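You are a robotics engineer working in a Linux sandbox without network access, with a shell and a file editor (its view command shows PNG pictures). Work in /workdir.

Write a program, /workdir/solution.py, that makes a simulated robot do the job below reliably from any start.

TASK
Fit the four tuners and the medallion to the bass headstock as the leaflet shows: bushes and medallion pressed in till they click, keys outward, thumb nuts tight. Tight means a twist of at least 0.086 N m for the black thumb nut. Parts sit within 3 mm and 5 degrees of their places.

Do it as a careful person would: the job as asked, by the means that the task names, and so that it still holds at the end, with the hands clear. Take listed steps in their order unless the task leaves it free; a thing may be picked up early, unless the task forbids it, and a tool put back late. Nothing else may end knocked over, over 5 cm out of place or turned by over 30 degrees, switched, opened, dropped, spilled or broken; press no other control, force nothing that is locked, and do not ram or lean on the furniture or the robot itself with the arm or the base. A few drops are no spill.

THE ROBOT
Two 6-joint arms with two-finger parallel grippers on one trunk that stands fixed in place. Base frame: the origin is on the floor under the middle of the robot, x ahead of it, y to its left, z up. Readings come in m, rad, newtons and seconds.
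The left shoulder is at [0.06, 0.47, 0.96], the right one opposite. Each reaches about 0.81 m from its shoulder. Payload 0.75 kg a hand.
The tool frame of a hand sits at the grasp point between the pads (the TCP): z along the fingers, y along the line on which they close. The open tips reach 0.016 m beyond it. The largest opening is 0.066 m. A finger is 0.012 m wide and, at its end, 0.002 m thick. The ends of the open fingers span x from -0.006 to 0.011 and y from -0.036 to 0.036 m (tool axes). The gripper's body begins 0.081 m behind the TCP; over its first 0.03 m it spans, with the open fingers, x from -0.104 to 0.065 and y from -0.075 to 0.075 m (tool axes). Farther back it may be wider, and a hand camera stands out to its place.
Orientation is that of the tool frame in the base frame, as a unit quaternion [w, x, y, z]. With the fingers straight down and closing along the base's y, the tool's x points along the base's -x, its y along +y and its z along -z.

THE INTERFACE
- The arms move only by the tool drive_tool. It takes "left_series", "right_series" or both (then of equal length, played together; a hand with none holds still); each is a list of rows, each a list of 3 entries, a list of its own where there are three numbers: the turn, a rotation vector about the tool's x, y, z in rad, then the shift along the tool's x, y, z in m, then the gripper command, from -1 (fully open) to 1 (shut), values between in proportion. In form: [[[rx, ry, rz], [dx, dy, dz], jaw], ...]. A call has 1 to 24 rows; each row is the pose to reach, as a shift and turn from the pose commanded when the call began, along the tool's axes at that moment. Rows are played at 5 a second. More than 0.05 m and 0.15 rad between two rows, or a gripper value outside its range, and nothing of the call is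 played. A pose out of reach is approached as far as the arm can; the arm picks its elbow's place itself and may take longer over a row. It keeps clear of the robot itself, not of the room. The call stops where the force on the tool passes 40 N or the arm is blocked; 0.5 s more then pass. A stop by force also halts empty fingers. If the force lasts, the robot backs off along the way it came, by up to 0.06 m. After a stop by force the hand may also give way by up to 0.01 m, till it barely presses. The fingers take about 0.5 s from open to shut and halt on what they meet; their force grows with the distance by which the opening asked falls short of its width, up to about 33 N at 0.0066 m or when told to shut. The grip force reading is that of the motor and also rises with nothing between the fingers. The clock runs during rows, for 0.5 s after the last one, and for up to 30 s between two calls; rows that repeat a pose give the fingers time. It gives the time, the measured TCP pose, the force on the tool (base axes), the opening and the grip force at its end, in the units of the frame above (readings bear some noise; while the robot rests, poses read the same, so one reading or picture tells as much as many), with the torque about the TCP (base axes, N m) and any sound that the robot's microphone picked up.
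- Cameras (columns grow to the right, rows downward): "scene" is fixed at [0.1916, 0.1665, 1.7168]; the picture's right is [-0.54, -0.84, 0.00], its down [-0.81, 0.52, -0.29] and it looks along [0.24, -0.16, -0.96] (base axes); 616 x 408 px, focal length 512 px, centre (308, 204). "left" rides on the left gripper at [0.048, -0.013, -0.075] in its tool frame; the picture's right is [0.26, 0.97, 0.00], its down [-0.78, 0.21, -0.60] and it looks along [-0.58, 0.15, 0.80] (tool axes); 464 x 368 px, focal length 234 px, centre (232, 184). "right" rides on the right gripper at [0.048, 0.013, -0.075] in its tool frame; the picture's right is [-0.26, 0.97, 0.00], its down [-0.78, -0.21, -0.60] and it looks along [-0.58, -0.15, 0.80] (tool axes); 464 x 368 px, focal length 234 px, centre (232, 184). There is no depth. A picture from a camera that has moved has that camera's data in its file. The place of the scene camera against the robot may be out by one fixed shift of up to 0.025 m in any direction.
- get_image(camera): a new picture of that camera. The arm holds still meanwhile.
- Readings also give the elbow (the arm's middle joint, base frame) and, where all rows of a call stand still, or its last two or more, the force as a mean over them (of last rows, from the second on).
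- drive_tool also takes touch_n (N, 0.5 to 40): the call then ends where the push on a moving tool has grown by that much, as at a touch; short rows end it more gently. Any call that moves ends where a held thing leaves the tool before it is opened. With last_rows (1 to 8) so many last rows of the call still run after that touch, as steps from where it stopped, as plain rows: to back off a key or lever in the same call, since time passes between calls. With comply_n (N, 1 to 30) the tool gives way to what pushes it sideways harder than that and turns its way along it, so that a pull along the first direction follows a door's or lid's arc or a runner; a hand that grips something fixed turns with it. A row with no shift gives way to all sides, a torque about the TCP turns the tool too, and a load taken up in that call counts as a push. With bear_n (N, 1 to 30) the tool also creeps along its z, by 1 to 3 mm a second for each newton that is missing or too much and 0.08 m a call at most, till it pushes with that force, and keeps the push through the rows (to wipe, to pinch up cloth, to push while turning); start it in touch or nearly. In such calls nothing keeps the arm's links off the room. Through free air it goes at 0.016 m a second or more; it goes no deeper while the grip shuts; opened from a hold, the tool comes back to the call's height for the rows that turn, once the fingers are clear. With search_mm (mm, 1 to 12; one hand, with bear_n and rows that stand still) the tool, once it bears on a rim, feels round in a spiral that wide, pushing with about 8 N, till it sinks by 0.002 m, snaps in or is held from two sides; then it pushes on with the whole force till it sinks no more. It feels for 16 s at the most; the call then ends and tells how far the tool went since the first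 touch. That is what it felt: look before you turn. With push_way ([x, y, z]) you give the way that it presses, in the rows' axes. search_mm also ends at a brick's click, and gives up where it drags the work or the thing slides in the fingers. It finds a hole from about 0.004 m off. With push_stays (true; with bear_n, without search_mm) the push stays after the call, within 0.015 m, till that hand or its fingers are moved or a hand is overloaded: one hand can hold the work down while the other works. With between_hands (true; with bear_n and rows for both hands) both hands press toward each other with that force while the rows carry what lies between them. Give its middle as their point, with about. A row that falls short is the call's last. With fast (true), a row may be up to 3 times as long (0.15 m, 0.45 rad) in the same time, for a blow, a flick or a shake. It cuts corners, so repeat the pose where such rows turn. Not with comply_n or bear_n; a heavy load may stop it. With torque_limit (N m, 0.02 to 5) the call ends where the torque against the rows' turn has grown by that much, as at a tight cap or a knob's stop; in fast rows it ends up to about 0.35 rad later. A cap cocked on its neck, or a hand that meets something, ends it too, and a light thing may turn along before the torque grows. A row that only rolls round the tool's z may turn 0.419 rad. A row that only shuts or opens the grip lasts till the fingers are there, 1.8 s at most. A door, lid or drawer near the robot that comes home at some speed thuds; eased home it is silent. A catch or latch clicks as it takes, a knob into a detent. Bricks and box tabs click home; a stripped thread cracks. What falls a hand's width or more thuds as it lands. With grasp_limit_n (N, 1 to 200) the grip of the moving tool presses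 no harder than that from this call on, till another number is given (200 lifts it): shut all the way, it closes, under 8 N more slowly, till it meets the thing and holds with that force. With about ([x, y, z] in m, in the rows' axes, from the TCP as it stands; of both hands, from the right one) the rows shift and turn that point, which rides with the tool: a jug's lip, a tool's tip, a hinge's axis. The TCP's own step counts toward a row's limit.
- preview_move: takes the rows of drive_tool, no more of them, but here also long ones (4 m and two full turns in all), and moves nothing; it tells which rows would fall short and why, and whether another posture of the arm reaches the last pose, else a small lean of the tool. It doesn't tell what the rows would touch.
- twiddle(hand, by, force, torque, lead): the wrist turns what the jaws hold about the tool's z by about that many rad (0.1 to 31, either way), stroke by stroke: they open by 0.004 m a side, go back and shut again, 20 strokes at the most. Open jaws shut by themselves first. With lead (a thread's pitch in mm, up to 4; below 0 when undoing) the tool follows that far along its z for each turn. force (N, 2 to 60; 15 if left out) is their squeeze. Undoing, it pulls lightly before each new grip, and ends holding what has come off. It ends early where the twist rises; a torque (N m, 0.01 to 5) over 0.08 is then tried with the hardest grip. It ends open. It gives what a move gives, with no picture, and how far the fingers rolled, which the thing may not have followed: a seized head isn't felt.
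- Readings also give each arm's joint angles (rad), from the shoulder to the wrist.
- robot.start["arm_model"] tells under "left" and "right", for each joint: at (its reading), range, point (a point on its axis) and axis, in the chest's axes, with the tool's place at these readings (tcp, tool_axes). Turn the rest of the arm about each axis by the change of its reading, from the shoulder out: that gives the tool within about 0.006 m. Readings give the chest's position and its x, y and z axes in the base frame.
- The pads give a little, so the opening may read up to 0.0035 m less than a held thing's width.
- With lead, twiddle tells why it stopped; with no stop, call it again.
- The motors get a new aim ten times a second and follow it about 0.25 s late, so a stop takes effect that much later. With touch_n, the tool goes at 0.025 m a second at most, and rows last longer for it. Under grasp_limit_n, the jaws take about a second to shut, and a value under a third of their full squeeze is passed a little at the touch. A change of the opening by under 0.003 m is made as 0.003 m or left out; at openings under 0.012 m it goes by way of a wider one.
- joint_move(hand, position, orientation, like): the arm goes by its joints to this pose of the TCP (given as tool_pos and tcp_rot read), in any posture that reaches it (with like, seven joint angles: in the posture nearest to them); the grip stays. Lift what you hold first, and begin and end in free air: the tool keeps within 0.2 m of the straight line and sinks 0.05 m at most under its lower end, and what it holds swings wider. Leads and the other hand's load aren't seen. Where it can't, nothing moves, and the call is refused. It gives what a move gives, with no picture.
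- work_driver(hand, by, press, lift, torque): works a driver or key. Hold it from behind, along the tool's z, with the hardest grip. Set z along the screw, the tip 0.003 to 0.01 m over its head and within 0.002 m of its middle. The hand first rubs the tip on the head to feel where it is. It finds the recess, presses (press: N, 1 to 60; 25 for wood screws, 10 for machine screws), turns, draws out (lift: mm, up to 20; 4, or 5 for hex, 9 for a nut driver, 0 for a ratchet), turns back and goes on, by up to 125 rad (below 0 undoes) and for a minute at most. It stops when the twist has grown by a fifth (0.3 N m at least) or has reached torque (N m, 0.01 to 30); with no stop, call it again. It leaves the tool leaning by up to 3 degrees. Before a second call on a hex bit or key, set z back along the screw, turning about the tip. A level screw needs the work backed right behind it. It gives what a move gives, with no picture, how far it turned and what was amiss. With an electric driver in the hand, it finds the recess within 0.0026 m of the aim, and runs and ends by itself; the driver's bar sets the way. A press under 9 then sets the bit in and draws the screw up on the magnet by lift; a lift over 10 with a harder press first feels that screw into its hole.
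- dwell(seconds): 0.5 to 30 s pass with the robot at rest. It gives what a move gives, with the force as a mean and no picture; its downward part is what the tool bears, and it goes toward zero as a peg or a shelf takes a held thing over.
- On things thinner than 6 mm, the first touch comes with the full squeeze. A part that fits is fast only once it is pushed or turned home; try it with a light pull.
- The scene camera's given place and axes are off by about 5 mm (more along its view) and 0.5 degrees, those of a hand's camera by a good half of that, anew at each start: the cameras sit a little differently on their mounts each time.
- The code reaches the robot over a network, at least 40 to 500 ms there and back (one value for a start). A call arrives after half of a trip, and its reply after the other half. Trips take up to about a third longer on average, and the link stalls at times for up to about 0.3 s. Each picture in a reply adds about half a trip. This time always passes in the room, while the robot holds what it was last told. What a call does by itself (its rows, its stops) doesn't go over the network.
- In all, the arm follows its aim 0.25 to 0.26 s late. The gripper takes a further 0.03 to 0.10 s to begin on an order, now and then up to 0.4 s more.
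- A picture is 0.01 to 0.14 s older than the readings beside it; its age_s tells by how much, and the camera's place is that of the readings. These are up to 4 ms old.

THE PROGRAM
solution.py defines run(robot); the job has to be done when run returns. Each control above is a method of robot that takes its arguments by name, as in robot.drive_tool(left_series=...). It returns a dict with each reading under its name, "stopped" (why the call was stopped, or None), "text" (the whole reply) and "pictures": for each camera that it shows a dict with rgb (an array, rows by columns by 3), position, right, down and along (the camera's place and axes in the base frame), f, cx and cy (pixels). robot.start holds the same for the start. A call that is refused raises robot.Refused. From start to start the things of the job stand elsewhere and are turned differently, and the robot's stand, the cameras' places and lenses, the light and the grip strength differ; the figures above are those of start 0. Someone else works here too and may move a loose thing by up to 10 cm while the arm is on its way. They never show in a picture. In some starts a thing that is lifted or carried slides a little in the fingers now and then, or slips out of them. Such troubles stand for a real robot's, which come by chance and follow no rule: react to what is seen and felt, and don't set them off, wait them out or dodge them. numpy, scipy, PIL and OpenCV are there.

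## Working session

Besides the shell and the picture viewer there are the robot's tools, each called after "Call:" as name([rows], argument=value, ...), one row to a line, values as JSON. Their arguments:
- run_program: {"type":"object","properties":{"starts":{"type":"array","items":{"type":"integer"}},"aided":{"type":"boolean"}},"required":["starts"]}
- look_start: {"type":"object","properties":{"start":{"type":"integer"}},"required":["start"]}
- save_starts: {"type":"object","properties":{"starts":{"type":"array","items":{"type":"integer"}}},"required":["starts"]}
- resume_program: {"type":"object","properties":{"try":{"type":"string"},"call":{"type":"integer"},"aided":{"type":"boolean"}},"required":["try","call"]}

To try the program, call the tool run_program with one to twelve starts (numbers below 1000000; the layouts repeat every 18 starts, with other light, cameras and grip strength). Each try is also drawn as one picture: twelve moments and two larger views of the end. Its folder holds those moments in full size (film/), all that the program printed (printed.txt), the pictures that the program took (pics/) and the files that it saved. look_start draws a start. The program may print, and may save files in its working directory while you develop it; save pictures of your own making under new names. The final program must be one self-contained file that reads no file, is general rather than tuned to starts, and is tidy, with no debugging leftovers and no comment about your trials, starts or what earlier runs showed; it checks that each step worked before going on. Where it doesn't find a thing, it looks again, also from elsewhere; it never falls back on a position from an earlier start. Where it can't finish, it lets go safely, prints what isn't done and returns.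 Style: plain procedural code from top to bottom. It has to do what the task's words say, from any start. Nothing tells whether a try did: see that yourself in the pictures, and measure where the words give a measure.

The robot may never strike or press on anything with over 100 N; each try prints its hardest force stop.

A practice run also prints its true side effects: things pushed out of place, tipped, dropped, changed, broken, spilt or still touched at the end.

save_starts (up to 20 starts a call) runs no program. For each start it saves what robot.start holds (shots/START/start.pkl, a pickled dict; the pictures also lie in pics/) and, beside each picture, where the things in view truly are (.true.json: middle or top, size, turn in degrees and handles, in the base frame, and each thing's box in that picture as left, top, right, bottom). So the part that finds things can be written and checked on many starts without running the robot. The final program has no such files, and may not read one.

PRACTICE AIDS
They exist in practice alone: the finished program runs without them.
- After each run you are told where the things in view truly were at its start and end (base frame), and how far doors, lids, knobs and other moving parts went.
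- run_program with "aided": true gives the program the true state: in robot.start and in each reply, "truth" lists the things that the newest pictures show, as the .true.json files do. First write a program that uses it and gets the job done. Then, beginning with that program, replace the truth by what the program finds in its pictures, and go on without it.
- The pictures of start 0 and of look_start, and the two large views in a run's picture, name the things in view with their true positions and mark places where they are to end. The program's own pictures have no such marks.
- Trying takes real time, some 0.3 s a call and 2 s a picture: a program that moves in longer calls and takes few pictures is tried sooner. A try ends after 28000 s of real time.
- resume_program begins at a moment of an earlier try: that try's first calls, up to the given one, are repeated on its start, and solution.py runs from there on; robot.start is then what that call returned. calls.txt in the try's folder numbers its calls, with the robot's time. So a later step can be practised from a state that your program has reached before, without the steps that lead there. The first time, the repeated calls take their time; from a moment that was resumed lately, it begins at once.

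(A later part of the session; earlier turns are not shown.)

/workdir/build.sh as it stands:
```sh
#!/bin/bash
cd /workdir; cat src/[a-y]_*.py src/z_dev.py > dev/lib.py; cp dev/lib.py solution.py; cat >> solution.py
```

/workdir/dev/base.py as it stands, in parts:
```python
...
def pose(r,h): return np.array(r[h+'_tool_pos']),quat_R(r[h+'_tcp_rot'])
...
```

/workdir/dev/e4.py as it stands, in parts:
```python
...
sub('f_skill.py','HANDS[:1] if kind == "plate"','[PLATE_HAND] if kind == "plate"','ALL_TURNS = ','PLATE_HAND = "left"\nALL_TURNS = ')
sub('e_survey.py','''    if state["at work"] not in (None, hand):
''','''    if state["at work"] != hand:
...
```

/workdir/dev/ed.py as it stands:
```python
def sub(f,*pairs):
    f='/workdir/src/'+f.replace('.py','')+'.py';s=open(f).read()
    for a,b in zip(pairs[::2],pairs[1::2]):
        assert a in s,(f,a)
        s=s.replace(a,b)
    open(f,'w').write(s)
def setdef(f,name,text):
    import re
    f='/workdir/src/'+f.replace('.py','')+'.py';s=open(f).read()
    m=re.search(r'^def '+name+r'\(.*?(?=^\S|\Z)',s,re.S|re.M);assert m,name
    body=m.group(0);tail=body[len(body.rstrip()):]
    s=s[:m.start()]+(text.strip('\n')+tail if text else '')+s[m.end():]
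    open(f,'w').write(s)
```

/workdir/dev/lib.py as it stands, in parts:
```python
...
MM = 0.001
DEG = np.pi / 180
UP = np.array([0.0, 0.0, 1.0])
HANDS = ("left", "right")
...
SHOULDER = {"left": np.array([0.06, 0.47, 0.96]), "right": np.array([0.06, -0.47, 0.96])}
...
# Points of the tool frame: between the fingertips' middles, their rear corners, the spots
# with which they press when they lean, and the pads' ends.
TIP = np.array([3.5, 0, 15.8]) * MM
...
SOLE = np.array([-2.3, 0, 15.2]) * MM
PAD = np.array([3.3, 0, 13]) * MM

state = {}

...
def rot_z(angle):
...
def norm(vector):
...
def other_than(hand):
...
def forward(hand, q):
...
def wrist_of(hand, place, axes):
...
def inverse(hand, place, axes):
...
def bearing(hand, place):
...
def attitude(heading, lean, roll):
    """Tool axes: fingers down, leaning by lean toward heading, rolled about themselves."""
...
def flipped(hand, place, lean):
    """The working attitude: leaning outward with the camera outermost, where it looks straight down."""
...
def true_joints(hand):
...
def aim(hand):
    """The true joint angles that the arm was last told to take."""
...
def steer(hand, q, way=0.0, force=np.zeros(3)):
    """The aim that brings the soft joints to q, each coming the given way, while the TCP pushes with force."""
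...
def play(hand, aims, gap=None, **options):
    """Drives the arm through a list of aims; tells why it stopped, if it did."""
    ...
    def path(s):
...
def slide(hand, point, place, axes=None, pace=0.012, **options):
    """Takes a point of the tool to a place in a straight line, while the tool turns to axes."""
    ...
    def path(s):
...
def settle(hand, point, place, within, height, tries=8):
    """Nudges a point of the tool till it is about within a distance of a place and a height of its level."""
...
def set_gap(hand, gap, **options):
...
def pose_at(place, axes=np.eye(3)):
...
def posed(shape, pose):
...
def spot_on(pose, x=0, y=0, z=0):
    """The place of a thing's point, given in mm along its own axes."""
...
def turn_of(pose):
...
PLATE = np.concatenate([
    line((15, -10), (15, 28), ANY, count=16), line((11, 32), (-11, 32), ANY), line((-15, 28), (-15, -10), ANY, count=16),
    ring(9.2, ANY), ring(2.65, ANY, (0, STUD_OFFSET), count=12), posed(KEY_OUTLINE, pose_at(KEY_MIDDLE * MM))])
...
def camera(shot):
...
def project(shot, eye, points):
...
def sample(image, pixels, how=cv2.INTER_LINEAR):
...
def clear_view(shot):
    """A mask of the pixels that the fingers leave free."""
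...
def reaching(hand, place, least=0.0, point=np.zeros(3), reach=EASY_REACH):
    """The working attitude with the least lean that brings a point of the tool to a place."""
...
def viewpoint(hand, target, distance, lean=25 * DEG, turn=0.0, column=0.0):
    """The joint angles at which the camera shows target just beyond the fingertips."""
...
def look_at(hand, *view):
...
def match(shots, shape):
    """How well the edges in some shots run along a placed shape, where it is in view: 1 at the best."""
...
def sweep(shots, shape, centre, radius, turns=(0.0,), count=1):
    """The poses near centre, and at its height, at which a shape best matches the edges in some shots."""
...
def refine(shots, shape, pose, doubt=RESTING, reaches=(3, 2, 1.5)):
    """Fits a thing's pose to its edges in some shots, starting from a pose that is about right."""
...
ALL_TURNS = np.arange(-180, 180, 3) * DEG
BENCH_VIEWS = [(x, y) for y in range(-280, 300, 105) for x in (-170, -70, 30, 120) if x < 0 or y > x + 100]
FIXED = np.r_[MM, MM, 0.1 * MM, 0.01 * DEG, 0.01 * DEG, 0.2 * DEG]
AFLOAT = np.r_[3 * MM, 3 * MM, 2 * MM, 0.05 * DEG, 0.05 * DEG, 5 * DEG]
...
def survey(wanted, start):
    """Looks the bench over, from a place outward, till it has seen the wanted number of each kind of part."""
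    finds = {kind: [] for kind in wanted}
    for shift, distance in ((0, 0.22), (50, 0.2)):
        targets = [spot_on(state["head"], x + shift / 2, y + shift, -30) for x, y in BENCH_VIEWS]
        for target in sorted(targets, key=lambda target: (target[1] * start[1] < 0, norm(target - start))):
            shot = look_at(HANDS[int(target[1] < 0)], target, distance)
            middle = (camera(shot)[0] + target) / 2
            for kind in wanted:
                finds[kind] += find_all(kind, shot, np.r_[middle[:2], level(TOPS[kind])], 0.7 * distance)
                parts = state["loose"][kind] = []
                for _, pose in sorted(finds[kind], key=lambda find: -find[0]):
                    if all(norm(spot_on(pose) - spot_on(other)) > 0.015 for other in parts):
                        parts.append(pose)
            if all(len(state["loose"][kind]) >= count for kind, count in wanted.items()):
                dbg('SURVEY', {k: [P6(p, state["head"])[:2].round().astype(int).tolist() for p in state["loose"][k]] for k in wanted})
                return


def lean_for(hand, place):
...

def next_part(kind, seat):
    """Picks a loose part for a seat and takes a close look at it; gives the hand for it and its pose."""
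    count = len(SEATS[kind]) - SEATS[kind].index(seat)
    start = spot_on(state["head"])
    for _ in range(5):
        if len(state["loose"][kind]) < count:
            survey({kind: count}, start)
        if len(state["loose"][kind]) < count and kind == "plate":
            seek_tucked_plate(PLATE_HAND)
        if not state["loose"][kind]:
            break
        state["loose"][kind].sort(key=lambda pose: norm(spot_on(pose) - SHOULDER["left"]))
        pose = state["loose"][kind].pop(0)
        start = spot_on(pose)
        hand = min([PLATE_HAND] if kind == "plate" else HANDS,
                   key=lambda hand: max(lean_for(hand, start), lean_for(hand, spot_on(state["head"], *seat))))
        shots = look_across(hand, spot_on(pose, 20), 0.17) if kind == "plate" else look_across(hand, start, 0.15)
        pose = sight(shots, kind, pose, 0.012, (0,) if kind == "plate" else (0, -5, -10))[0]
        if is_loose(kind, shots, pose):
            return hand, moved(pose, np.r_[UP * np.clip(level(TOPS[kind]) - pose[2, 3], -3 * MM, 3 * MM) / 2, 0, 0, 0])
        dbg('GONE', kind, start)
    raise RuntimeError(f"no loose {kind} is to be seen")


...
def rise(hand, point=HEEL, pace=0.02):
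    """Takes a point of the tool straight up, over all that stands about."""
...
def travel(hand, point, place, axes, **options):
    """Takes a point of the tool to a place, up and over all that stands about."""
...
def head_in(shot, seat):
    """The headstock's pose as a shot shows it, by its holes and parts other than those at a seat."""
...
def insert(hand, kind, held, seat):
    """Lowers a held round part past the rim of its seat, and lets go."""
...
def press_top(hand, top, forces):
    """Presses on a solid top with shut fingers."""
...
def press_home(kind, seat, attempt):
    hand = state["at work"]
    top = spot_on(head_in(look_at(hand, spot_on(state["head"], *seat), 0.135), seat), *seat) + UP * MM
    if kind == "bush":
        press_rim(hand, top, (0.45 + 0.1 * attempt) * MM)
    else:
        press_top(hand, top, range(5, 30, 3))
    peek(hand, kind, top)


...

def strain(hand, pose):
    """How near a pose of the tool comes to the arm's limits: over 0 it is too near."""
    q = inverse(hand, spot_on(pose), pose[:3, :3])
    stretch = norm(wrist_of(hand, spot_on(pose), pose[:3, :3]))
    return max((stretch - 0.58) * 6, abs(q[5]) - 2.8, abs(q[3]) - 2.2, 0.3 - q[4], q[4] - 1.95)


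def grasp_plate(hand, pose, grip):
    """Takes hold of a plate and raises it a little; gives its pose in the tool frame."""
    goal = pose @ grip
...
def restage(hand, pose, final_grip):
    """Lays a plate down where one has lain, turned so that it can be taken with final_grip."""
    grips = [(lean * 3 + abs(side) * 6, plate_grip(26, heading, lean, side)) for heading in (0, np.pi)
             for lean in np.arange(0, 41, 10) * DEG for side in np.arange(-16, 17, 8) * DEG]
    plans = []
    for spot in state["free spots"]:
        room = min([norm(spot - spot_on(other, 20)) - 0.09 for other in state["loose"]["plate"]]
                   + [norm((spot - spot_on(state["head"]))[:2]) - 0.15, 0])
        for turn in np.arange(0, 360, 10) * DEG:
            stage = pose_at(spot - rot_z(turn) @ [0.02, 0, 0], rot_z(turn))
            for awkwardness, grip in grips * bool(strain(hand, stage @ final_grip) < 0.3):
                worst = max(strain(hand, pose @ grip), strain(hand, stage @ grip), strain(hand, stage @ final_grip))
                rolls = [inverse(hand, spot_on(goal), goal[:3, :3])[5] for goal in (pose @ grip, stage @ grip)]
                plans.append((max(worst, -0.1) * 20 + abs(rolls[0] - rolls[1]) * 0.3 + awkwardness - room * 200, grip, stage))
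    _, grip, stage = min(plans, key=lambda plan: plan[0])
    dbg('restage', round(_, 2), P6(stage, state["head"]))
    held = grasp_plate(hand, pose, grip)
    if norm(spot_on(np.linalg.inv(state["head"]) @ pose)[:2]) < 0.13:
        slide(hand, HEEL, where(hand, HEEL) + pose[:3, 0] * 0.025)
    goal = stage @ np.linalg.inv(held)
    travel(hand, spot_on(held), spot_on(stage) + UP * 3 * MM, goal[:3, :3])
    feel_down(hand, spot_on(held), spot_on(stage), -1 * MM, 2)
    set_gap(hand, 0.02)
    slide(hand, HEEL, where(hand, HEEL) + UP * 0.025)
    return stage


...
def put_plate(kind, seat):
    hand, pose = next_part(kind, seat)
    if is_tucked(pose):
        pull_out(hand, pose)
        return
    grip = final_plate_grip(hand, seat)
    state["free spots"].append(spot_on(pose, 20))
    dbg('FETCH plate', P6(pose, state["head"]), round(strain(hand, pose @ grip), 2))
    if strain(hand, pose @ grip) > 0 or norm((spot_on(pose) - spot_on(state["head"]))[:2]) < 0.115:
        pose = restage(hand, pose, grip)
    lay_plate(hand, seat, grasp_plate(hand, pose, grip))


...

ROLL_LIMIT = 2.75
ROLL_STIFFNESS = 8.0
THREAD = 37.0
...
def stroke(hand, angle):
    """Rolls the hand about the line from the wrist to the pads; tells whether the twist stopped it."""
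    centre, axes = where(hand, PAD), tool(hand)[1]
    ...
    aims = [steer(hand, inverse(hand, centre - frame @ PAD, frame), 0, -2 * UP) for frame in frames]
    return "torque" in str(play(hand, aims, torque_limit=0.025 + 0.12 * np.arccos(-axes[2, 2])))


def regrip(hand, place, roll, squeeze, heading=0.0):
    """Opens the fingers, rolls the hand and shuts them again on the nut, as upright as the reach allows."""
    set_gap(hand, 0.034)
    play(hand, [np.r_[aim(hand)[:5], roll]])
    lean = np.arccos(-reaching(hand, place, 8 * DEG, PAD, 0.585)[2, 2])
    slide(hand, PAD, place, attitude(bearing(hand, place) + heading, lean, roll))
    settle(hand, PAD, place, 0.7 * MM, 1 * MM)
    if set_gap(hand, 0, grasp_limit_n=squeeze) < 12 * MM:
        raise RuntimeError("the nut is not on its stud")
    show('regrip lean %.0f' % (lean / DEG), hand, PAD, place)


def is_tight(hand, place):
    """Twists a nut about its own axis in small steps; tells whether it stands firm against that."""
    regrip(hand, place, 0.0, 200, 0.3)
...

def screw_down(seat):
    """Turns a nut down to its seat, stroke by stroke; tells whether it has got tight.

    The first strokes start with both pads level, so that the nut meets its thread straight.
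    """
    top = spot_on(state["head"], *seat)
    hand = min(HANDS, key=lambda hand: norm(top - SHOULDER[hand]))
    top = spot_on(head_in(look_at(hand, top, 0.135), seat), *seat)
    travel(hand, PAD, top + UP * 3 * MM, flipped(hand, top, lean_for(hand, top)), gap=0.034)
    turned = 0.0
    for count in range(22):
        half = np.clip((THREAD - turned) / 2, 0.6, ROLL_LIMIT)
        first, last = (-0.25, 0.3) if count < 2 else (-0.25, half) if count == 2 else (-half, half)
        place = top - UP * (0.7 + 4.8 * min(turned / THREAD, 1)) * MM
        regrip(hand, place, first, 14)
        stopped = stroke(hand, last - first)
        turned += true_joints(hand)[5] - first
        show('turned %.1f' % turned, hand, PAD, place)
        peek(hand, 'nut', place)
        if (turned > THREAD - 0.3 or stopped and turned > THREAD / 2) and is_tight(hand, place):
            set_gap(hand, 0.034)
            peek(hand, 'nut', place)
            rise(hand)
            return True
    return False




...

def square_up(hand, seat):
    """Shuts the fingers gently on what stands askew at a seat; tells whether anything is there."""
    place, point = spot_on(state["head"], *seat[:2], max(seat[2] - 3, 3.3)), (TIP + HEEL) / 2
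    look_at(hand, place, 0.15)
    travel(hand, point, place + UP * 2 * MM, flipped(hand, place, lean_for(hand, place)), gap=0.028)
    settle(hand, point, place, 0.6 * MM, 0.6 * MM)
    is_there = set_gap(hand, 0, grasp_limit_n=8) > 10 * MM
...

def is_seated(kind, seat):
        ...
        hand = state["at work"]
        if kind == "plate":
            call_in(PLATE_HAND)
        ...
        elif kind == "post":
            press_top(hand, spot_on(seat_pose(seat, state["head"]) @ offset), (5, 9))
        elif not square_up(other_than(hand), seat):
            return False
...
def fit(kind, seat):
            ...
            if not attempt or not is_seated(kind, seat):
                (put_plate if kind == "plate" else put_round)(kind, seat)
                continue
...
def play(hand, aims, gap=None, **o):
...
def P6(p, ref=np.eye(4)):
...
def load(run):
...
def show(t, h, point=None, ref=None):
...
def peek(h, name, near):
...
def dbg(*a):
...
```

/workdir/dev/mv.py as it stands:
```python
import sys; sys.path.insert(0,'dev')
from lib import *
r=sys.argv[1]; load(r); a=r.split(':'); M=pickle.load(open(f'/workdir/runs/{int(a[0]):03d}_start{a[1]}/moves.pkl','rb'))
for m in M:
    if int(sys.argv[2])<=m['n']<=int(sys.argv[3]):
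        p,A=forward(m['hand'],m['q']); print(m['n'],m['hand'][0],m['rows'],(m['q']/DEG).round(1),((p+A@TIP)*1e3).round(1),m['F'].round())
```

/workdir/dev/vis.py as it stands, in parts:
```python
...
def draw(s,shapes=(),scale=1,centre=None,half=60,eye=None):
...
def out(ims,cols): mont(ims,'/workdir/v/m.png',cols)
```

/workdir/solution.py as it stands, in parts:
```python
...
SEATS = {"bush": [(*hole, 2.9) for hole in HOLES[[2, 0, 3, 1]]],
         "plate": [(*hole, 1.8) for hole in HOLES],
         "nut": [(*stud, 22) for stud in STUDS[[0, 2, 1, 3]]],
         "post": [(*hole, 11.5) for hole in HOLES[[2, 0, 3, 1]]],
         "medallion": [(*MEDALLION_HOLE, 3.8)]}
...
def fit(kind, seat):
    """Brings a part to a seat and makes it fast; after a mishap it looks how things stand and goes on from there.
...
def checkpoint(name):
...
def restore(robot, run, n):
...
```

```bash
cd /workdir; cat > dev/slips.py <<'E'
import sys,glob,re
seen=set()
for d in sorted(glob.glob('/workdir/runs/0[3-9]*_start*')):
    if int(d.split('/')[-1][:3])<int(sys.argv[1]): continue
    try: L=open(d+'/dbg.txt').readlines()
    except: continue
    kind=None
    for i,l in enumerate(L):
        w=l.split()
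        if len(w)<3: continue
        if w[2]=='CHECKPOINT': kind=w[3]
        if 'STOP' in l and 'held thing left' in l and not any('turned' in x for x in L[i+1:i+3]):
            print(d.split('/')[-1],kind,w[0],w[1],'row',w[6],'| prev:',' '.join(L[i-1].split()[:3]),'| next:',[' '.join(x.split()[2:6]) for x in L[i+1:i+3] if 'HEARD' in x])
E
python dev/slips.py 36; python dev/d.py 63:42 915 990 | cut -c1-170 | head -30; python dev/mv.py 63:42 922 930
```

```text
037_start5 bush 222 331s row 5 | prev: 220 328s press | next: []
037_start5 post 1004 1692s row 10 | prev: 1002 1688s hold | next: []
037_start6 bush 94 159s row 3 | prev: 92 156s peck | next: []
038_start7 None 332 482s row 3 | prev: 127 202s head | next: []
038_start7 None 354 512s row 3 | prev: 332 482s STOP | next: []
038_start7 None 363 523s row 3 | prev: 354 512s STOP | next: []
039_start12 post 1545 2334s row 5 | prev: 1542 2330s hold | next: []
039_start14 post 1455 2062s row 6 | prev: 1452 2058s hold | next: []
039_start17 plate 832 1507s row 5 | prev: 829 1502s hold | next: []
039_start17 plate 931 1740s row 7 | prev: 928 1734s hold | next: []
046_start18 plate 371 531s row 4 | prev: 367 526s hold | next: []
046_start18 post 1207 1939s row 5 | prev: 1204 1935s hold | next: []
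046_start23 bush 123 252s row 3 | prev: 120 247s press | next: []
048_start26 post 1312 2130s row 6 | prev: 1309 2126s hold | next: []
048_start27 post 1309 2487s row 8 | prev: 1306 2481s hold | next: []
048_start29 plate 479 857s row 5 | prev: 476 851s hold | next: []
051_start28 None 345 432s row 3 | prev: 342 429s TEST | next: []
051_start28 None 404 526s row 3 | prev: 401 523s TEST | next: []
051_start28 None 450 600s row 3 | prev: 447 597s TEST | next: []
051_start28 None 484 654s row 3 | prev: 481 651s TEST | next: []
051_start28 None 498 676s row 3 | prev: 495 672s TEST | next: []
051_start28 None 533 732s row 3 | prev: 530 729s TEST | next: []
051_start28 None 580 808s row 3 | prev: 577 804s TEST | next: []
051_start28 None 641 903s row 3 | prev: 638 901s TEST | next: []
051_start28 None 733 1052s row 3 | prev: 730 1049s TEST | next: []
051_start28 None 780 1127s row 3 | prev: 777 1124s TEST | next: []
051_start28 None 874 1278s row 3 | prev: 871 1275s TEST | next: []
052_start23 bush 141 244s row 4 | prev: 138 239s sight1 | next: []
053_start25 bush 369 517s row 1 | prev: 366 513s over | next: []
053_start25 bush 388 541s row 1 | prev: 385 538s over | next: []
053_start25 bush 435 602s row 1 | prev: 432 598s shut7 | next: []
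053_start25 bush 453 624s row 1 | prev: 450 621s shut7 | next: []
053_start25 bush 474 651s row 1 | prev: 471 647s over | next: []
053_start25 bush 502 688s row 1 | prev: 499 685s shut7 | next: []
053_start28 bush 253 330s row 1 | prev: 250 327s shut7 | next: []
053_start28 bush 310 397s row 1 | prev: 307 393s over | next: []
053_start28 bush 327 416s row 1 | prev: 324 412s over | next: []
053_start28 bush 388 485s row 1 | prev: 385 482s shut16 | next: []
053_start28 bush 409 508s row 1 | prev: 406 505s shut7 | next: []
055_start28 bush 417 485s row 2 | prev: 414 482s TEST | next: []
056_start28 bush 651 726s row 3 | prev: 646 721s TEST | next: []
063_start32 plate 1199 1522s row 5 | prev: 1196 1518s hold | next: []
063_start33 plate 414 528s row 4 | prev: 411 524s hold | next: []
063_start39 nut 2053 3608s row 1 | prev: 2044 3593s head | next: []
063_start42 nut 928 1343s row 11 | prev: 925 1338s hold | next: []
919 1332s sight3 [0.2 -0.2 -3.3 0 0 0] 0.67
919 1332s FETCH nut right lean 27
922 1335s sight1 [0.3 0.3] 0.81
923 1337s at [0.3 -0.1 0.2] F [-2 0 0] gap 0.034
925 1338s hold [0.6 0.4] 0.8 tilt 0.0 gap 0.0163 [0.361, -0.22, 0.767] tilt 0 yaw -90.0
928 1343s STOP stopped in row 11 (right hand): the held thing left the tool
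928 1343s MISHAP stopped in row 11 (right hand): the held thing left the tool
936 1350s head [0.7 -0.3 -0.2 0 0 -0.1] 0.69
936 1350s sight3 [0.2 0.8 -4.6 0 0 0] 0.2
936 1350s placed 0.2 [0.554, 0.041, 0.796] tilt 0 yaw -77.0
936 1350s NOTE askew
943 1363s NOTE square False
923 r 5 [ 33.9  18.5 132.9  72.1  10.2  88.9] [ 362.2 -221.8  771.9] [-2. -1.  0.]
924 r 1 [ 33.9  18.5 132.9  72.2  10.2  88.8] [ 362.4 -221.7  772. ] [-1. -1.  1.]
928 r 11 [ 33.8   7.6 131.2  33.8  18.3 127.8] [ 364.  -220.2  834.5] [-1. -1. -1.]
929 r 1 [ 33.8   7.6 131.2  33.8  18.3 127.9] [ 364.  -220.1  834.6] [-0.  2. -1.]
930 r 10 [ 40.6  46.3  60.6  10.   49.8 156.6] [522.2 -35.  842.9] [-5. -4. -2.]
```

```bash
cd /workdir; python dev/d.py 63:34 620 680 | cut -c1-170 | head -24; python dev/mv.py 63:34 654 664; grep -E "SURVEY|no loose|CHECKPOINT plate|FETCH plate" runs/063_start35/dbg.txt | cut -c1-150; python dev/moved.py 63:35 | head
```

```text
620 844s head [-0.4 0] 0.7
620 844s sight3 [-0.1 -0.1 0.3 0 0 0.5] 0.88
620 844s placed 0.88 [0.487, 0.039, 0.79] tilt 0 yaw -89.0
620 844s CHECKPOINT nut
627 855s sight3 [-1.8 0.4 1.1 0 0 0] 0.72
627 855s FETCH nut left lean 18
631 859s sight1 [0 -0.3] 0.75
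636 866s at [0.2 0.1 -0.2] F [2 0 -1] gap 0.0338
638 867s hold [0 -0.2] 0.86 tilt 0.0 gap 0.0167 [0.361, -0.07, 0.768] tilt 0 yaw -90.0
639 870s held [0.1 0.3 60] F [-7 -1 0] gap 0.0167
642 874s hold [-0.2 -0.2 0 0 0 -0.1] 0.46 tilt 0.2 gap 0.0167 [0.554, 0.111, 0.813] tilt 0 yaw -66.0
642 874s head [0 0 -0.1 0 0 0.1] 0.89
643 876s peck 3.1 -0.9 -2.6 -6.4
647 880s hold [0.2 0.5 0 0 0 0.2] 0.55 tilt 0.3 gap 0.0167 [0.554, 0.112, 0.803] tilt 0 yaw -65.0
647 880s askew 0.6
656 888s head [2.3 0 0 0 0 0.4] 0.89
656 888s sight3 [-1.7 0.1 5.3 0 0 0] 0.6
656 888s placed 0.6 [0.554, 0.111, 0.801] tilt 0 yaw -65.0
656 888s NOTE askew
662 898s STOP stopped in row 3 (right hand): the force on the tool passed its limit at 40 N (the readings are from after the stop)
662 898s MISHAP stopped in row 3 (right hand): the force on the tool passed its limit at 40 N (the readings are from after the stop)
669 904s head [-0.8 0.5 -0.1 0 0 0.3] 0.81
669 904s sight3 [0 -0.7 6.2 0 0 0] 0.9
669 904s placed 0.9 [0.554, 0.111, 0.801] tilt 0 yaw -65.0
655 l 3 [ -30.8   36.8   80.6  -12.1   39.8 -153.8] [544.  146.3 831.8] [-3.  3. -2.]
657 l 9 [ -20.8   -3.1  109.    -3.6   64.3 -160.9] [402.9 325.7 969. ] [ 3. -1.  1.]
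658 r 14 [ 45.4  60.   38.5  16.6  45.9 152.5] [530.4  70.6 847.5] [6. 7. 1.]
662 r 4 [ 45.   67.8  27.6  24.6  38.9 145.9] [554.  105.5 854.2] [5. 4. 0.]
663 r 4 [ 42.7  61.9  37.6  17.2  44.5 152.5] [557.4  51.2 834.4] [-5. -6. -1.]
664 r 3 [ 43.7  62.   37.3  16.9  44.6 152.7] [548.9  59.9 834.4] [-5. -4.  0.]
69 130s SURVEY {'bush': [[-172, 67], [-172, -34], [-172, 17], [-168, 102]], 'nut': [[-170, -183], [-171, -134], [-170, -233], [-171, -283]], 'post': [
333 459s CHECKPOINT plate
412 665s FETCH plate [ -40.8  291.7  -42.4   -0.     0.  -163.2] -0.38
449 726s CHECKPOINT plate
528 929s FETCH plate [ -40.3  162.8  -42.2   -0.     0.  -165.8] 0.18
579 1013s CHECKPOINT plate
658 1216s FETCH plate [ 72.5 149.6 -42.4   0.    0.  175.2] -0.12
697 1281s CHECKPOINT plate
769 1471s MISHAP no loose plate is to be seen
849 1671s MISHAP no loose plate is to be seen
928 1864s MISHAP no loose plate is to be seen
989 2015s SURVEY {'plate': [[193, 186]]}
996 2026s FETCH plate [ 194.   185.5  -42.3   -0.     0.  -159.4] 0.39
63:35 354 plate round blue medallion [0.361, -0.02, 0.757] 0 -90.0
```

```bash
cd /workdir; cat > /tmp/a.py <<'E'
import sys; sys.path.insert(0,'dev')
from vis import *
L=load('63:35')
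P=state['head']@pose_at(np.array([194,185.5,-42.3])*MM,rot_z(-159.4*DEG))
S=[]
for s in L:
    if 697<s['n']<770 or 980<s['n']<990:
        px=project(s,camera(s),spot_on(P)); m=match([s],posed(PLATE,P))
        if 0<px[0]<464 and 0<px[1]<368:
            r=refine([s],PLATE,sweep([s],PLATE,spot_on(P),0.015,[turn_of(P)])[0])
            print(s['n'],px.round(),P6(pose_at(camera(s)[0]),state['head'])[:3],round(m,2),round(match([s],posed(PLATE,r)),2)); S.append(s)
out([draw(s,scale=0.7) for s in S[:8]],4)
E
python /tmp/a.py
```

```text
751 [348.   4.] [115.9 323.5 167.2] 0.73 0.76
989 [346.  10.] [117.7 323.1 169.9] 0.54 0.74
```

View /workdir/v/m.png

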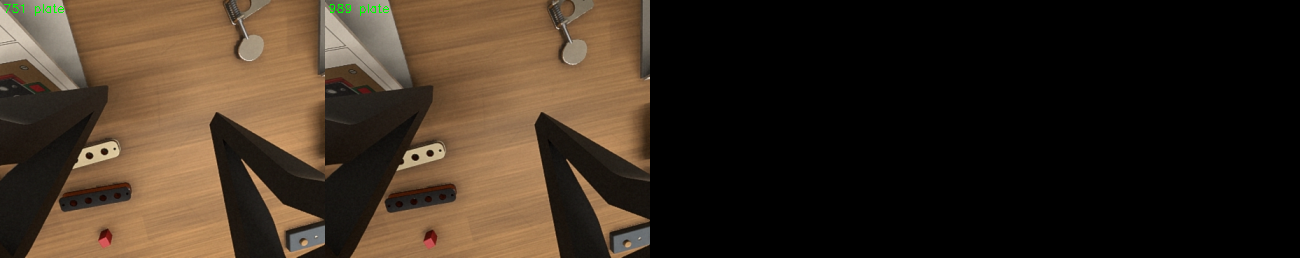

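```bash
cd /workdir; cat > dev/cov.py <<'E'
import sys; sys.path.insert(0,'dev')
from lib import *
L=load('63:35'); s0=L[30]
if sys.argv[1:]:
    T={}
    for s in L[:200]:
        for t in s['truth'] or []: T[t['name']]=t
    for n,t in T.items():
        if not any(k in n for k in('bush','nut','post','medal')): print(n,t.get('centre'),t.get('size'),t.get('yaw'))
xs=np.arange(260,-230,-20); ys=np.arange(420,-360,-20)
for shift,distance in ((0,0.22),(50,0.2)):
    C=np.zeros((len(xs),len(ys)),int)
    for x,y in BENCH_VIEWS:
        target=spot_on(state['head'],x+shift/2,y+shift,-30); hand=HANDS[int(target[1]<0)]
        q=viewpoint(hand,target,distance); shot={**s0,'hand':hand,'q':q-state['errors'][hand][:6],'slack':np.zeros(6),'gap':0.066}
        if x>100: print(x,y,(forward(hand,q)[0]*1e3).round(),(camera(shot)[0]*1e3).round())
        mid=(camera(shot)[0]+target)/2; free=clear_view(shot)
        for i,a in enumerate(xs):
            P=np.array([[spot_on(state['head'],a+u,b+v,-42) for u,v in((15,15),(15,-30),(-15,-30),(-60,16))] for b in ys])
            C[i]+=(sample(free,project(shot,camera(shot),P),cv2.INTER_NEAREST).sum(1)>=4)&(norm((P[:,0]-mid)[:,:2])<0.7*distance)
    for a,r in zip(xs,C): print('%5d'%a,''.join(str(min(c,9)) if c else '.' for c in r))
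E
python dev/cov.py 1
```

```text
tuner plate [0.704, 0.24, 0.746] [0.065, 0.078, 0.012] -69.0
120 245 [611. 340. 884.] [630. 344. 971.]
  260 .......................................
  240 .......................................
  220 .......................................
  200 .......................................
  180 .....111...............................
  160 ......111111...........................
  140 .....11111111111.......................
  120 ....1111121111111......................
  100 ....1111111121111......................
   80 ......22221211211......................
   60 .....122233321122...........1..........
   40 ....222222222222211........11....11....
   20 ...112222211222222111.....11....11....1
    0 ...1123222122222322111...11...111...111
  -20 ....123334332233212211..111..111...111.
  -40 ....133445343223211221.111.11111.21111.
  -60 ...1222344333322131221111123221232111..
  -80 ...121223323332333222222133222344332121
 -100 ...111322334443443323322432222443312333
 -120 ....12334444434332342222431222343222322
 -140 ....22344334433322333223333232333322332
 -160 ..1122233222342322123232232233435532332
 -180 ...111223223444433222322223223444443443
 -200 ...111223333434442221223222223443433333
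 -220 ....22233232333322212223221122323322233
120 245 [636. 384. 864.] [655. 389. 952.]
  260 .......................................
  240 .......................................
  220 .......................................
  200 ..111..................................
  180 ....1111111............................
  160 ...1111111111..........................
  140 ...11111111111.........................
  120 ....111111..11.........................
  100 ....22221211.1.........................
   80 ...122222322211........................
   60 ..1222232222221111............11.....1.
   40 .122222212122211111.1........11....11..
   20 ..21222213112211112111......11....11...
    0 ...23333232223111121111....11...111....
  -20 ..12234533331311121.1111..111..1111....
  -40 ..222233333322121111111111111321111.1..
  -60 .112222323232222233232122211332222221..
  -80 ..1122223423342433323331222.22221332111
 -100 ...133333443242243223322222222212232111
 -120 ..122333343322223321322311323.122232111
 -140 .12222322333332223331221222211333341111
 -160 .11122222332443333332211222122233333222
 -180 ..11222232333323333222.2231112222123222
 -200 ...123322232321232222111222111221122211
 -220 ..1112211112211132122111221111.21112111
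```

```bash
cd /workdir; python - <<'E'
import json,glob,numpy as np
P=[]
for d in sorted(glob.glob('shots/*')):
    T={}
    for f in glob.glob(d+'/pics/*.true.json')+glob.glob(d+'/*.true.json'):
        j=json.load(open(f)); j=j if isinstance(j,list) else j.get('things',j)
        for t in j:
            if 'plate' in t['name']: T[tuple(t.get('centre') or t.get('middle'))]=t.get('yaw',t.get('turn'))
    P+=[(k[0],k[1],v) for k,v in T.items()]
P=np.array(P); print(len(P),P.min(0),P.max(0)); print(P[np.argsort(-P[:,0])][:8])
E
for s in 30 31 32 33 34 35 37 38 39 40 41 42; do python dev/moved.py 63:$s | grep "tuner plate" | head -2; done; cp runs/063_start35/film/02_*.png v/m.png
```

```text
72 [ 3.72e-01  8.80e-02 -1.27e+02] [  0.704   0.351 -47.   ]
[[   0.704    0.24   -69.   ]
 [   0.697    0.299  -47.   ]
 [   0.697    0.293 -102.   ]
 [   0.685    0.312  -72.   ]
 [   0.67     0.317  -89.   ]
 [   0.614    0.334  -62.   ]
 [   0.614    0.349  -57.   ]
 [   0.607    0.351  -84.   ]]
63:32 1204 plate tuner plate [0.593, 0.214, 0.746] 0 -58.0
63:33 418 plate tuner plate [0.433, 0.307, 0.746] 0 -102.0
63:33 741 nut tuner plate [0.578, 0.127, 0.85] 41 46.0
63:38 101 bush tuner plate [0.51, 0.187, 0.746] 0 -127.0
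63:38 498 plate tuner plate [0.459, 0.285, 0.746] 0 -167.0
```

View /workdir/start0/pics/000_scene.png

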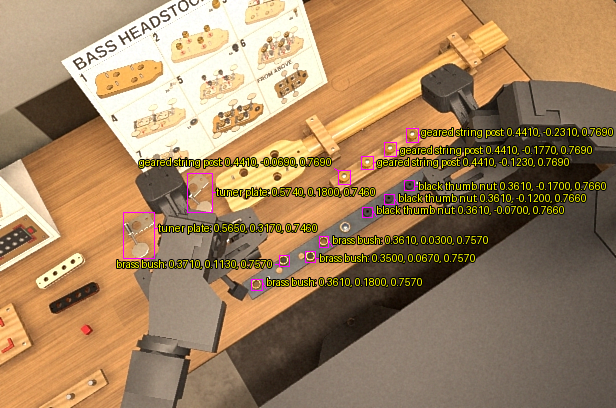

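```bash
cd /workdir; ls shots/3 shots/3/* | head -12; python - <<'E'
import cv2,glob,numpy as np,pickle
ims=[]
for k in range(18):
    p=pickle.load(open(f'shots/{k}/start.pkl','rb'))['pictures']['scene']
    xs=np.arange(0.95,0.3,-0.004); ys=np.arange(0.6,-0.3,-0.004)
    G=np.dstack([*np.meshgrid(xs,ys,indexing='ij'),np.full((len(xs),len(ys)),0.74)])-p['position']
    c=G@np.array([p['right'],p['down'],p['along']]).T
    px=(c[...,:2]/c[...,2:]*p['f']+[p['cx'],p['cy']]).astype(np.float32)
    im=cv2.remap(np.array(p['rgb'],np.uint8)[...,::-1].copy(),px,None,cv2.INTER_LINEAR)
    for x,y in((0.7,0.3),(0.7,0.2),(0.6,0.2),(0.6,0.3)): cv2.circle(im,(int((0.6-y)/0.004),int((0.95-x)/0.004)),2,(255,0,0),-1)
    cv2.putText(im,str(k),(2,12),0,0.45,(0,255,0),1); ims.append(im)
cv2.imwrite('v/m.png',np.vstack([np.hstack(ims[i:i+6]) for i in (0,6,12)]))
E
```

```text
shots/3/start.pkl

shots/3:
pics
start.pkl

shots/3/pics:
000_left.json
000_left.png
000_left.true.json
000_right.json
000_right.png
```

View /workdir/v/m.png

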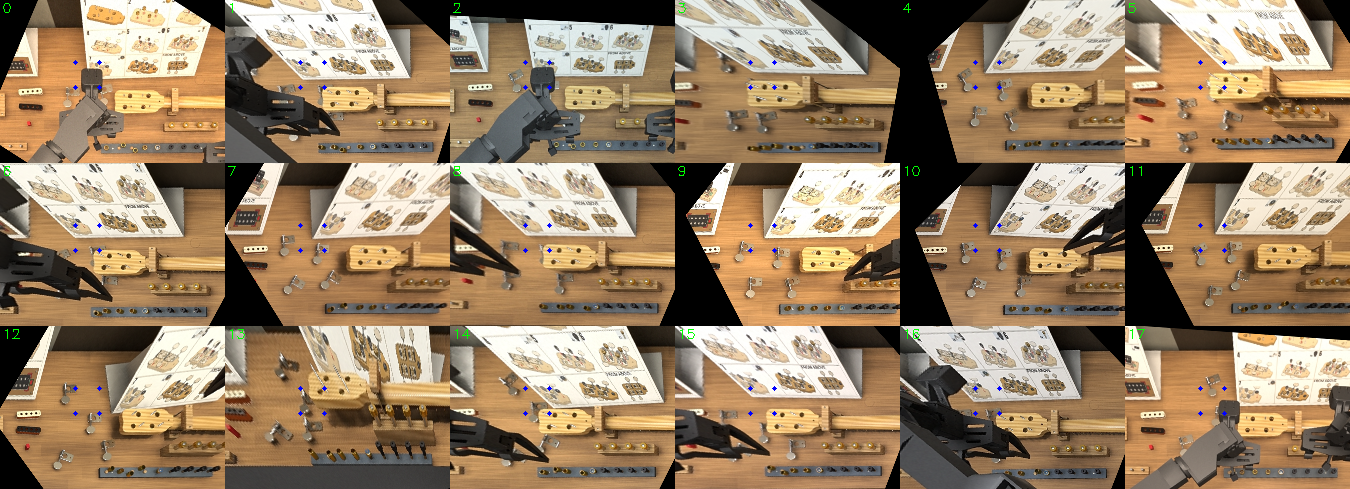

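```bash
cd /workdir; cp -r src /tmp/src_063; cat > /tmp/e.py <<'E'
from ed import *
sub('a_kin','''# with which they press when they lean, and the pads' ends.''','''# with which they press when they lean, the pads' ends, and the underside of a leaning hand's body.''',
'PAD = np.array([3.3, 0, 13]) * MM\n','PAD = np.array([3.3, 0, 13]) * MM\nHUMP = np.array([-104, 0, -95]) * MM\n')
setdef('h_plate','strain','''
def strain(hand, pose):
    """How near a pose of the tool comes to the arm's limits, or the hand's body to the headstock: over 0 is too near."""
    q = inverse(hand, spot_on(pose), pose[:3, :3])
    stretch = norm(wrist_of(hand, spot_on(pose), pose[:3, :3]))
    x, y, z = spot_on(np.linalg.inv(state["head"]) @ pose, *HUMP / MM) / MM
    return max((stretch - 0.58) * 6, abs(q[5]) - 2.8, abs(q[3]) - 2.2, 0.3 - q[4], q[4] - 1.95,
               min(x + 100, 115 - y, 24 - z) / 50)
''')
sub('h_plate','''                plans.append((max(worst, -0.1) * 20 + abs(rolls[0] - rolls[1]) * 0.3 + awkwardness - room * 200, grip, stage))
''','''                cost = max(worst, -0.1) * 20 + abs(rolls[0] - rolls[1]) * 0.3 + awkwardness - room * 200
                plans.append((cost, grip, stage))
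''')
setdef('i_nut','regrip','''
def regrip(hand, place, roll, squeeze, heading=0.0):
    """Lets go of a nut, rolls the hand above it and takes hold again, as upright as the reach allows."""
    lean = np.arccos(-reaching(hand, place, 8 * DEG, PAD, 0.582)[2, 2])
    axes = attitude(bearing(hand, place) + heading, lean, roll)
    above = steer(hand, inverse(hand, place + UP * 0.016 - axes @ PAD, axes))
    set_gap(hand, NUT_GAP)
    play(hand, [np.r_[above[:5], aim(hand)[5]]] * 2 + [above])
    slide(hand, PAD, place, axes, 0.008)
    settle(hand, PAD, place, 0.7 * MM, 1 * MM)
    if set_gap(hand, 0, grasp_limit_n=squeeze) < 12 * MM:
        raise RuntimeError("the nut is not on its stud")
    show('regrip lean %.0f' % (lean / DEG), hand, PAD, place)
''')
setdef('i_nut','screw_down','''
def screw_down(seat):
    """Turns a nut down to its seat, stroke by stroke; tells whether it has got tight.

    The first strokes start with both pads level, so that the nut meets its thread straight.
    """
    top = spot_on(state["head"], *seat)
    hand = min(HANDS, key=lambda hand: norm(top - SHOULDER[hand]))
    top = spot_on(head_in(look_at(hand, top, 0.135), seat), *seat)
    travel(hand, PAD, top + UP * 0.015, flipped(hand, top, lean_for(hand, top)), gap=NUT_GAP)
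    turned = state["turned"]
    for _ in range(22):
        half = np.clip((THREAD - turned) / 2, 0.6, ROLL_LIMIT)
        first, last = (-0.25, 0.3) if turned < 0.8 else (-0.25, half) if turned < 1.5 else (-half, half)
        place = top - UP * (0.7 + 4.8 * min(turned / THREAD, 1)) * MM
        regrip(hand, place, first, 14)
        stopped = stroke(hand, last - first)
        turned = state["turned"] = turned + true_joints(hand)[5] - first
        show('turned %.1f' % turned, hand, PAD, place)
        peek(hand, 'nut', place)
        if (turned > THREAD - 0.3 or stopped and turned > THREAD / 2) and is_tight(hand, place):
            set_gap(hand, NUT_GAP)
            peek(hand, 'nut', place)
            rise(hand)
            return True
    return False
''')
sub('i_nut','tells whether the twist stopped it.','tells whether the nut withstood that.','return "torque" in str(play(hand, aims, torque_limit=0.025 + 0.12 * np.arccos(-axes[2, 2])))','return bool(play(hand, aims, torque_limit=0.025 + 0.12 * np.arccos(-axes[2, 2])))',
'ROLL_LIMIT = 2.75\n','NUT_GAP = 0.031\nROLL_LIMIT = 2.75\n')
sub('m_job','''                (put_plate if kind''','''                state["turned"] = 0.0
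                (put_plate if kind''',
'def square_up(hand, seat):\n    """Shuts the fingers gently on what stands askew at a seat; tells whether anything is there."""','def square_up(seat):\n    """Shuts the fingers gently on what stands askew at a seat, from a new side if it can; tells if anything is there."""',
'''    look_at(hand, place, 0.15)
''','''    hand = min(HANDS, key=lambda hand: (max(lean_for(hand, place), 34 * DEG), hand == state["at work"]))
    look_at(hand, place, 0.15)
''','''        hand = state["at work"]
        if kind == "plate":''','''        if kind == "plate":''','press_top(hand, spot_on(seat_pose','press_top(state["at work"], spot_on(seat_pose','square_up(other_than(hand), seat)','square_up(seat)')
sub('e_survey','''BENCH_VIEWS = [(x, y) for y in range(-280, 300, 105) for x in (-170, -70, 30, 120) if x < 0 or y > x + 100]
''','''BENCH_VIEWS = [(x, y, 25) for y in range(-280, 300, 105) for x in (-170, -70, 30, 120) if x < 0 or y > x + 100]
BENCH_VIEWS += [(190, 210, 50)]
''','''        targets = [spot_on(state["head"], x + shift / 2, y + shift, -30) for x, y in BENCH_VIEWS]
        for target in sorted(targets, key=lambda target: (target[1] * start[1] < 0, norm(target - start))):
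            shot = look_at(HANDS[int(target[1] < 0)], target, distance)
            middle = (camera(shot)[0] + target) / 2
''','''        views = [(spot_on(state["head"], x + shift / 2, y + shift, -30), lean * DEG) for x, y, lean in BENCH_VIEWS]
        for target, lean in sorted(views, key=lambda view: (view[0][1] * start[1] < 0, norm(view[0] - start))):
            shot = look_at(HANDS[int(target[1] < 0)], target, distance, lean)
            middle = (camera(shot)[0] + target) / 2
''','''        state["loose"][kind].sort(key=lambda pose: norm(spot_on(pose) - SHOULDER["left"]))
''','''        state["loose"][kind].sort(key=lambda pose: (not is_by_head(pose), norm(spot_on(pose) - SHOULDER["left"])))
''','''def next_part(''','''def is_by_head(pose):
    return norm((spot_on(pose) - spot_on(state["head"]))[:2]) < 0.115


def next_part(''')
sub('h_plate','norm((spot_on(pose) - spot_on(state["head"]))[:2]) < 0.115:','is_by_head(pose):')
E
cd dev; PYTHONPATH=. python /tmp/e.py && cd .. && ./build.sh < dev/full.py && sed -i 's/for x,y in BENCH_VIEWS/for x,y,ln in BENCH_VIEWS/; s/viewpoint(hand,target,distance)/viewpoint(hand,target,distance,ln*DEG)/; s/np.arange(260,-230,-20)/np.arange(300,90,-20)/' dev/cov.py && python dev/cov.py
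```

```text
Traceback (most recent call last):
  File "/tmp/e.py", line 68, in <module>
    sub('e_survey','''BENCH_VIEWS = [(x, y) for y in range(-280, 300, 105) for x in (-170, -70, 30, 120) if x < 0 or y > x + 100]
    ~~~^^^^^^^^^^^^^^^^^^^^^^^^^^^^^^^^^^^^^^^^^^^^^^^^^^^^^^^^^^^^^^^^^^^^^^^^^^^^^^^^^^^^^^^^^^^^^^^^^^^^^^^^^^^^^^^^^^^^^^^^^^
  File "/workdir/dev/ed.py", line 4, in sub
    assert a in s,(f,a)
           ^^^^^^
AssertionError: ('/workdir/src/e_survey.py', 'BENCH_VIEWS = [(x, y) for y in range(-280, 300, 105) for x in (-170, -70, 30, 120) if x < 0 or y > x + 100]\n')
```

```bash
cd /workdir; grep -n "BENCH_VIEWS\|^def next_part\|^def is_by_head" src/*.py | cut -c1-120; diff -rq /tmp/src_063 src; grep -c HUMP src/*.py | grep -v :0
```

```text
src/f_skill.py:21:BENCH_VIEWS = [(x, y) for y in range(-280, 300, 105) for x in (-170, -70, 30, 120) if x < 0 or y > x +
src/f_skill.py:88:        targets = [spot_on(state["head"], x + shift / 2, y + shift, -30) for x, y in BENCH_VIEWS]
src/f_skill.py:107:def next_part(kind, seat):
Files /tmp/src_063/a_kin.py and src/a_kin.py differ
Files /tmp/src_063/h_plate.py and src/h_plate.py differ
Files /tmp/src_063/i_nut.py and src/i_nut.py differ
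Files /tmp/src_063/m_job.py and src/m_job.py differ
src/a_kin.py:1
src/h_plate.py:1
```

```bash
cd /workdir; (echo "from ed import *"; sed -n '68,$p' /tmp/e.py | sed "s/^sub('e_survey'/sub('f_skill'/") > /tmp/e2.py; cd dev; PYTHONPATH=. python /tmp/e2.py && cd .. && ./build.sh < dev/full.py && sed -i 's/for x,y in BENCH_VIEWS/for x,y,ln in BENCH_VIEWS/; s/viewpoint(hand,target,distance)/viewpoint(hand,target,distance,ln*DEG)/; s/np.arange(260,-230,-20)/np.arange(300,90,-20)/' dev/cov.py && python dev/cov.py
```

```text
120 245 [611. 340. 884.] [630. 344. 971.]
190 210 [638. 330. 849.] [624. 352. 934.]
  300 .......................................
  280 .......................................
  260 ......1111111..........................
  240 ........1111111........................
  220 ........11111111.......................
  200 .......1111111111......................
  180 .....122111111111......................
  160 ......1122221..11......................
  140 .....1112222211111.....................
  120 ....11122321111111.....................
  100 ....1122222121111......................
120 245 [636. 384. 864.] [655. 389. 952.]
190 210 [669. 367. 832.] [654. 389. 918.]
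  300 .......................................
  280 .....11111.............................
  260 ......111111...........................
  240 ......1111111..........................
  220 .....111111111.........................
  200 ..112111111..1.........................
  180 ....1122222...1........................
  160 ...1112221211..........................
  140 ...11222211111.........................
  120 ....222221..11.........................
  100 ....23331211.1.........................
```

```bash
cd /workdir; cat > dev/x.py <<'E'
def _run(robot):
    restore(robot,'063_start33',612)
    for i in (0,2):
        checkpoint('nut'); fit('nut', SEATS['nut'][i])
E
./build.sh < dev/x.py && python -c "import ast;ast.parse(open('/workdir/solution.py').read())" && echo ok
```

```text
ok
```

Call:
resume_program(try="063_start33", call=612, aided=true)

```text
start 33: the program ran to its end; ended at 1343 s after 302 calls; force stops 1, the hardest at 48 N; side effects: none; picture: runs/064_start33/film.png
truly, at the start (base frame, m): tuner plate middle [0.445, 0.088, 0.746], turned -90.0 degrees; geared string post middle [0.441, -0.069, 0.769], turned -90.0 degrees; tuner plate middle [0.428, 0.304, 0.746], turned -120.0 degrees; geared string post middle [0.441, -0.123, 0.769], turned -90.0 degrees; tuner plate middle [0.512, 0.196, 0.746], turned -84.0 degrees; geared string post middle [0.441, -0.177, 0.769], turned -90.0 degrees; tuner plate middle [0.56, 0.351, 0.746], turned -87.0 degrees; geared string post middle [0.441, -0.231, 0.769], turned -90.0 degrees; brass bush middle [0.371, 0.166, 0.757], turned -93.0 degrees; black thumb nut middle [0.361, -0.07, 0.766], turned -90.0 degrees; brass bush middle [0.352, 0.116, 0.757], turned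 -87.0 degrees; black thumb nut middle [0.361, -0.12, 0.766], turned -90.0 degrees; brass bush middle [0.361, 0.08, 0.757], turned -90.0 degrees; black thumb nut middle [0.361, -0.17, 0.766], turned -90.0 degrees; brass bush middle [0.361, 0.03, 0.757], turned -90.0 degrees; black thumb nut middle [0.361, -0.22, 0.766], turned -90.0 degrees
truly, at the end (base frame, m): tuner plate middle [0.488, 0.039, 0.79], turned -91.0 degrees; geared string post middle [0.441, -0.069, 0.769], turned -90.0 degrees; tuner plate middle [0.578, 0.087, 0.79], turned 90.0 degrees; geared string post middle [0.441, -0.123, 0.769], turned -90.0 degrees; tuner plate middle [0.497, 0.115, 0.795], turned -109.0 degrees; geared string post middle [0.441, -0.177, 0.769], turned -90.0 degrees; tuner plate middle [0.578, 0.018, 0.79], turned 90.0 degrees; geared string post middle [0.441, -0.231, 0.769], turned -90.0 degrees; black thumb nut middle [0.554, 0.111, 0.796], turned -73.0 degrees; brass bush middle [0.554, 0.088, 0.78], turned -75.0 degrees; black thumb nut middle [0.554, 0.041, 0.796], turned -79.0 degrees; brass bush middle [0.512, 0.038, 0.78], turned -82.0 degrees; black thumb nut middle [0.361, -0.17, 0.766], turned -90.0 degrees; brass bush middle [0.554, 0.018, 0.78], turned -81.0 degrees; black thumb nut middle [0.361, -0.22, 0.766], turned -90.0 degrees; round blue medallion middle [0.361, -0.02, 0.757], turned -90.0 degrees
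```

```bash
cd /workdir; python dev/d.py 64:33 | grep -E "turned|twist|MISHAP|STOP" | cut -c1-330; cat > /tmp/a.py <<'E'
import sys; sys.path.insert(0,'dev')
from vis import *
L=load('63:33')
S=[s for s in L if 515<s['n']<660]
for s in S[::2]: print(s['n'],[(t['centre'],t['yaw'],t['tilt']) for t in s['truth'] if 'plate' in t['name'] and norm(np.array(t['centre'])-[0.49,0.11,0.79])<0.03])
out([draw(s,scale=0.9) for s in L if s['n'] in (548,564,635)],3)
E
python /tmp/a.py
```

```text
657 888s turned 0.5 (z01 t0 y-90.0) 1.1 (z01 t0 y-122.0) 4.1 (z01 t0 y58.0) 9.6 (z t0 y93.0) 15.1 (z99 t0 y129.0) 20.6 (z99 t0 y164.0) 26.1 (z98 t0 y-160.0) 31.6 (z97 t0 y-124.0) STOP 34.6 (z97 t0 y54.0)
728 1050s twist .10/0.05 .10/0.02 .07/0.00 .10/0.08 .05/.02 .13/0.02 .03/0.03 .08/0.02 .07/0.04 .09/0.01 .08/0.03 .09/0.02 .06/.02 .08/0.03 .07/0.01 .09/.02 .09/0.03 .09/0.02 .11/0.07 .09/0.00
753 1083s turned 37.0 (z96 t0 y-69.0)
761 1093s twist .16/0.16 .14/0.14 .13/0.13 .12/0.13 .12/0.04 .06/0.04 .08/0.03 .15/0.10 .14/0.14 .15/0.15 .18/0.15 .17/0.17 .19/0.17 .18/0.12 .18/0.19
821 1162s turned 0.5 (z01 t0 y-93.0) 1.1 (z01 t0 y-126.0) 4.1 (z01 t0 y52.0) 9.6 (z t0 y87.0) 15.1 (z99 t0 y124.0) 20.6 (z99 t0 y162.0) 26.1 (z98 t0 y-164.0) 31.6 (z97 t0 y-129.0) 37.0 (z96 t0 y-73.0)
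899 1328s twist .08/0.06 .09/0.05 .03/0.07 .03/0.03 .06/0.07 .15/0.11 .17/0.09 .12/0.17 .15/0.16 .16/0.10 .17/0.17 .17/0.11 .16/0.20
518 [([0.488, 0.108, 0.79], -90.0, 0)]
522 [([0.488, 0.108, 0.79], -90.0, 0)]
535 [([0.489, 0.109, 0.79], -90.0, 0)]
539 [([0.489, 0.109, 0.79], -90.0, 0)]
544 [([0.489, 0.109, 0.79], -90.0, 0)]
548 [([0.489, 0.109, 0.79], -90.0, 0)]
564 [([0.488, 0.109, 0.789], -92.0, 14)]
589 [([0.497, 0.116, 0.795], -109.0, 6)]
595 [([0.497, 0.116, 0.795], -109.0, 6)]
602 [([0.497, 0.116, 0.795], -109.0, 6)]
610 [([0.497, 0.116, 0.795], -109.0, 6)]
615 [([0.497, 0.116, 0.795], -109.0, 6)]
619 [([0.497, 0.116, 0.795], -109.0, 6)]
631 [([0.497, 0.116, 0.795], -109.0, 6)]
645 [([0.497, 0.116, 0.795], -109.0, 6)]
652 [([0.497, 0.116, 0.795], -109.0, 6)]
656 [([0.497, 0.116, 0.795], -109.0, 6)]
```

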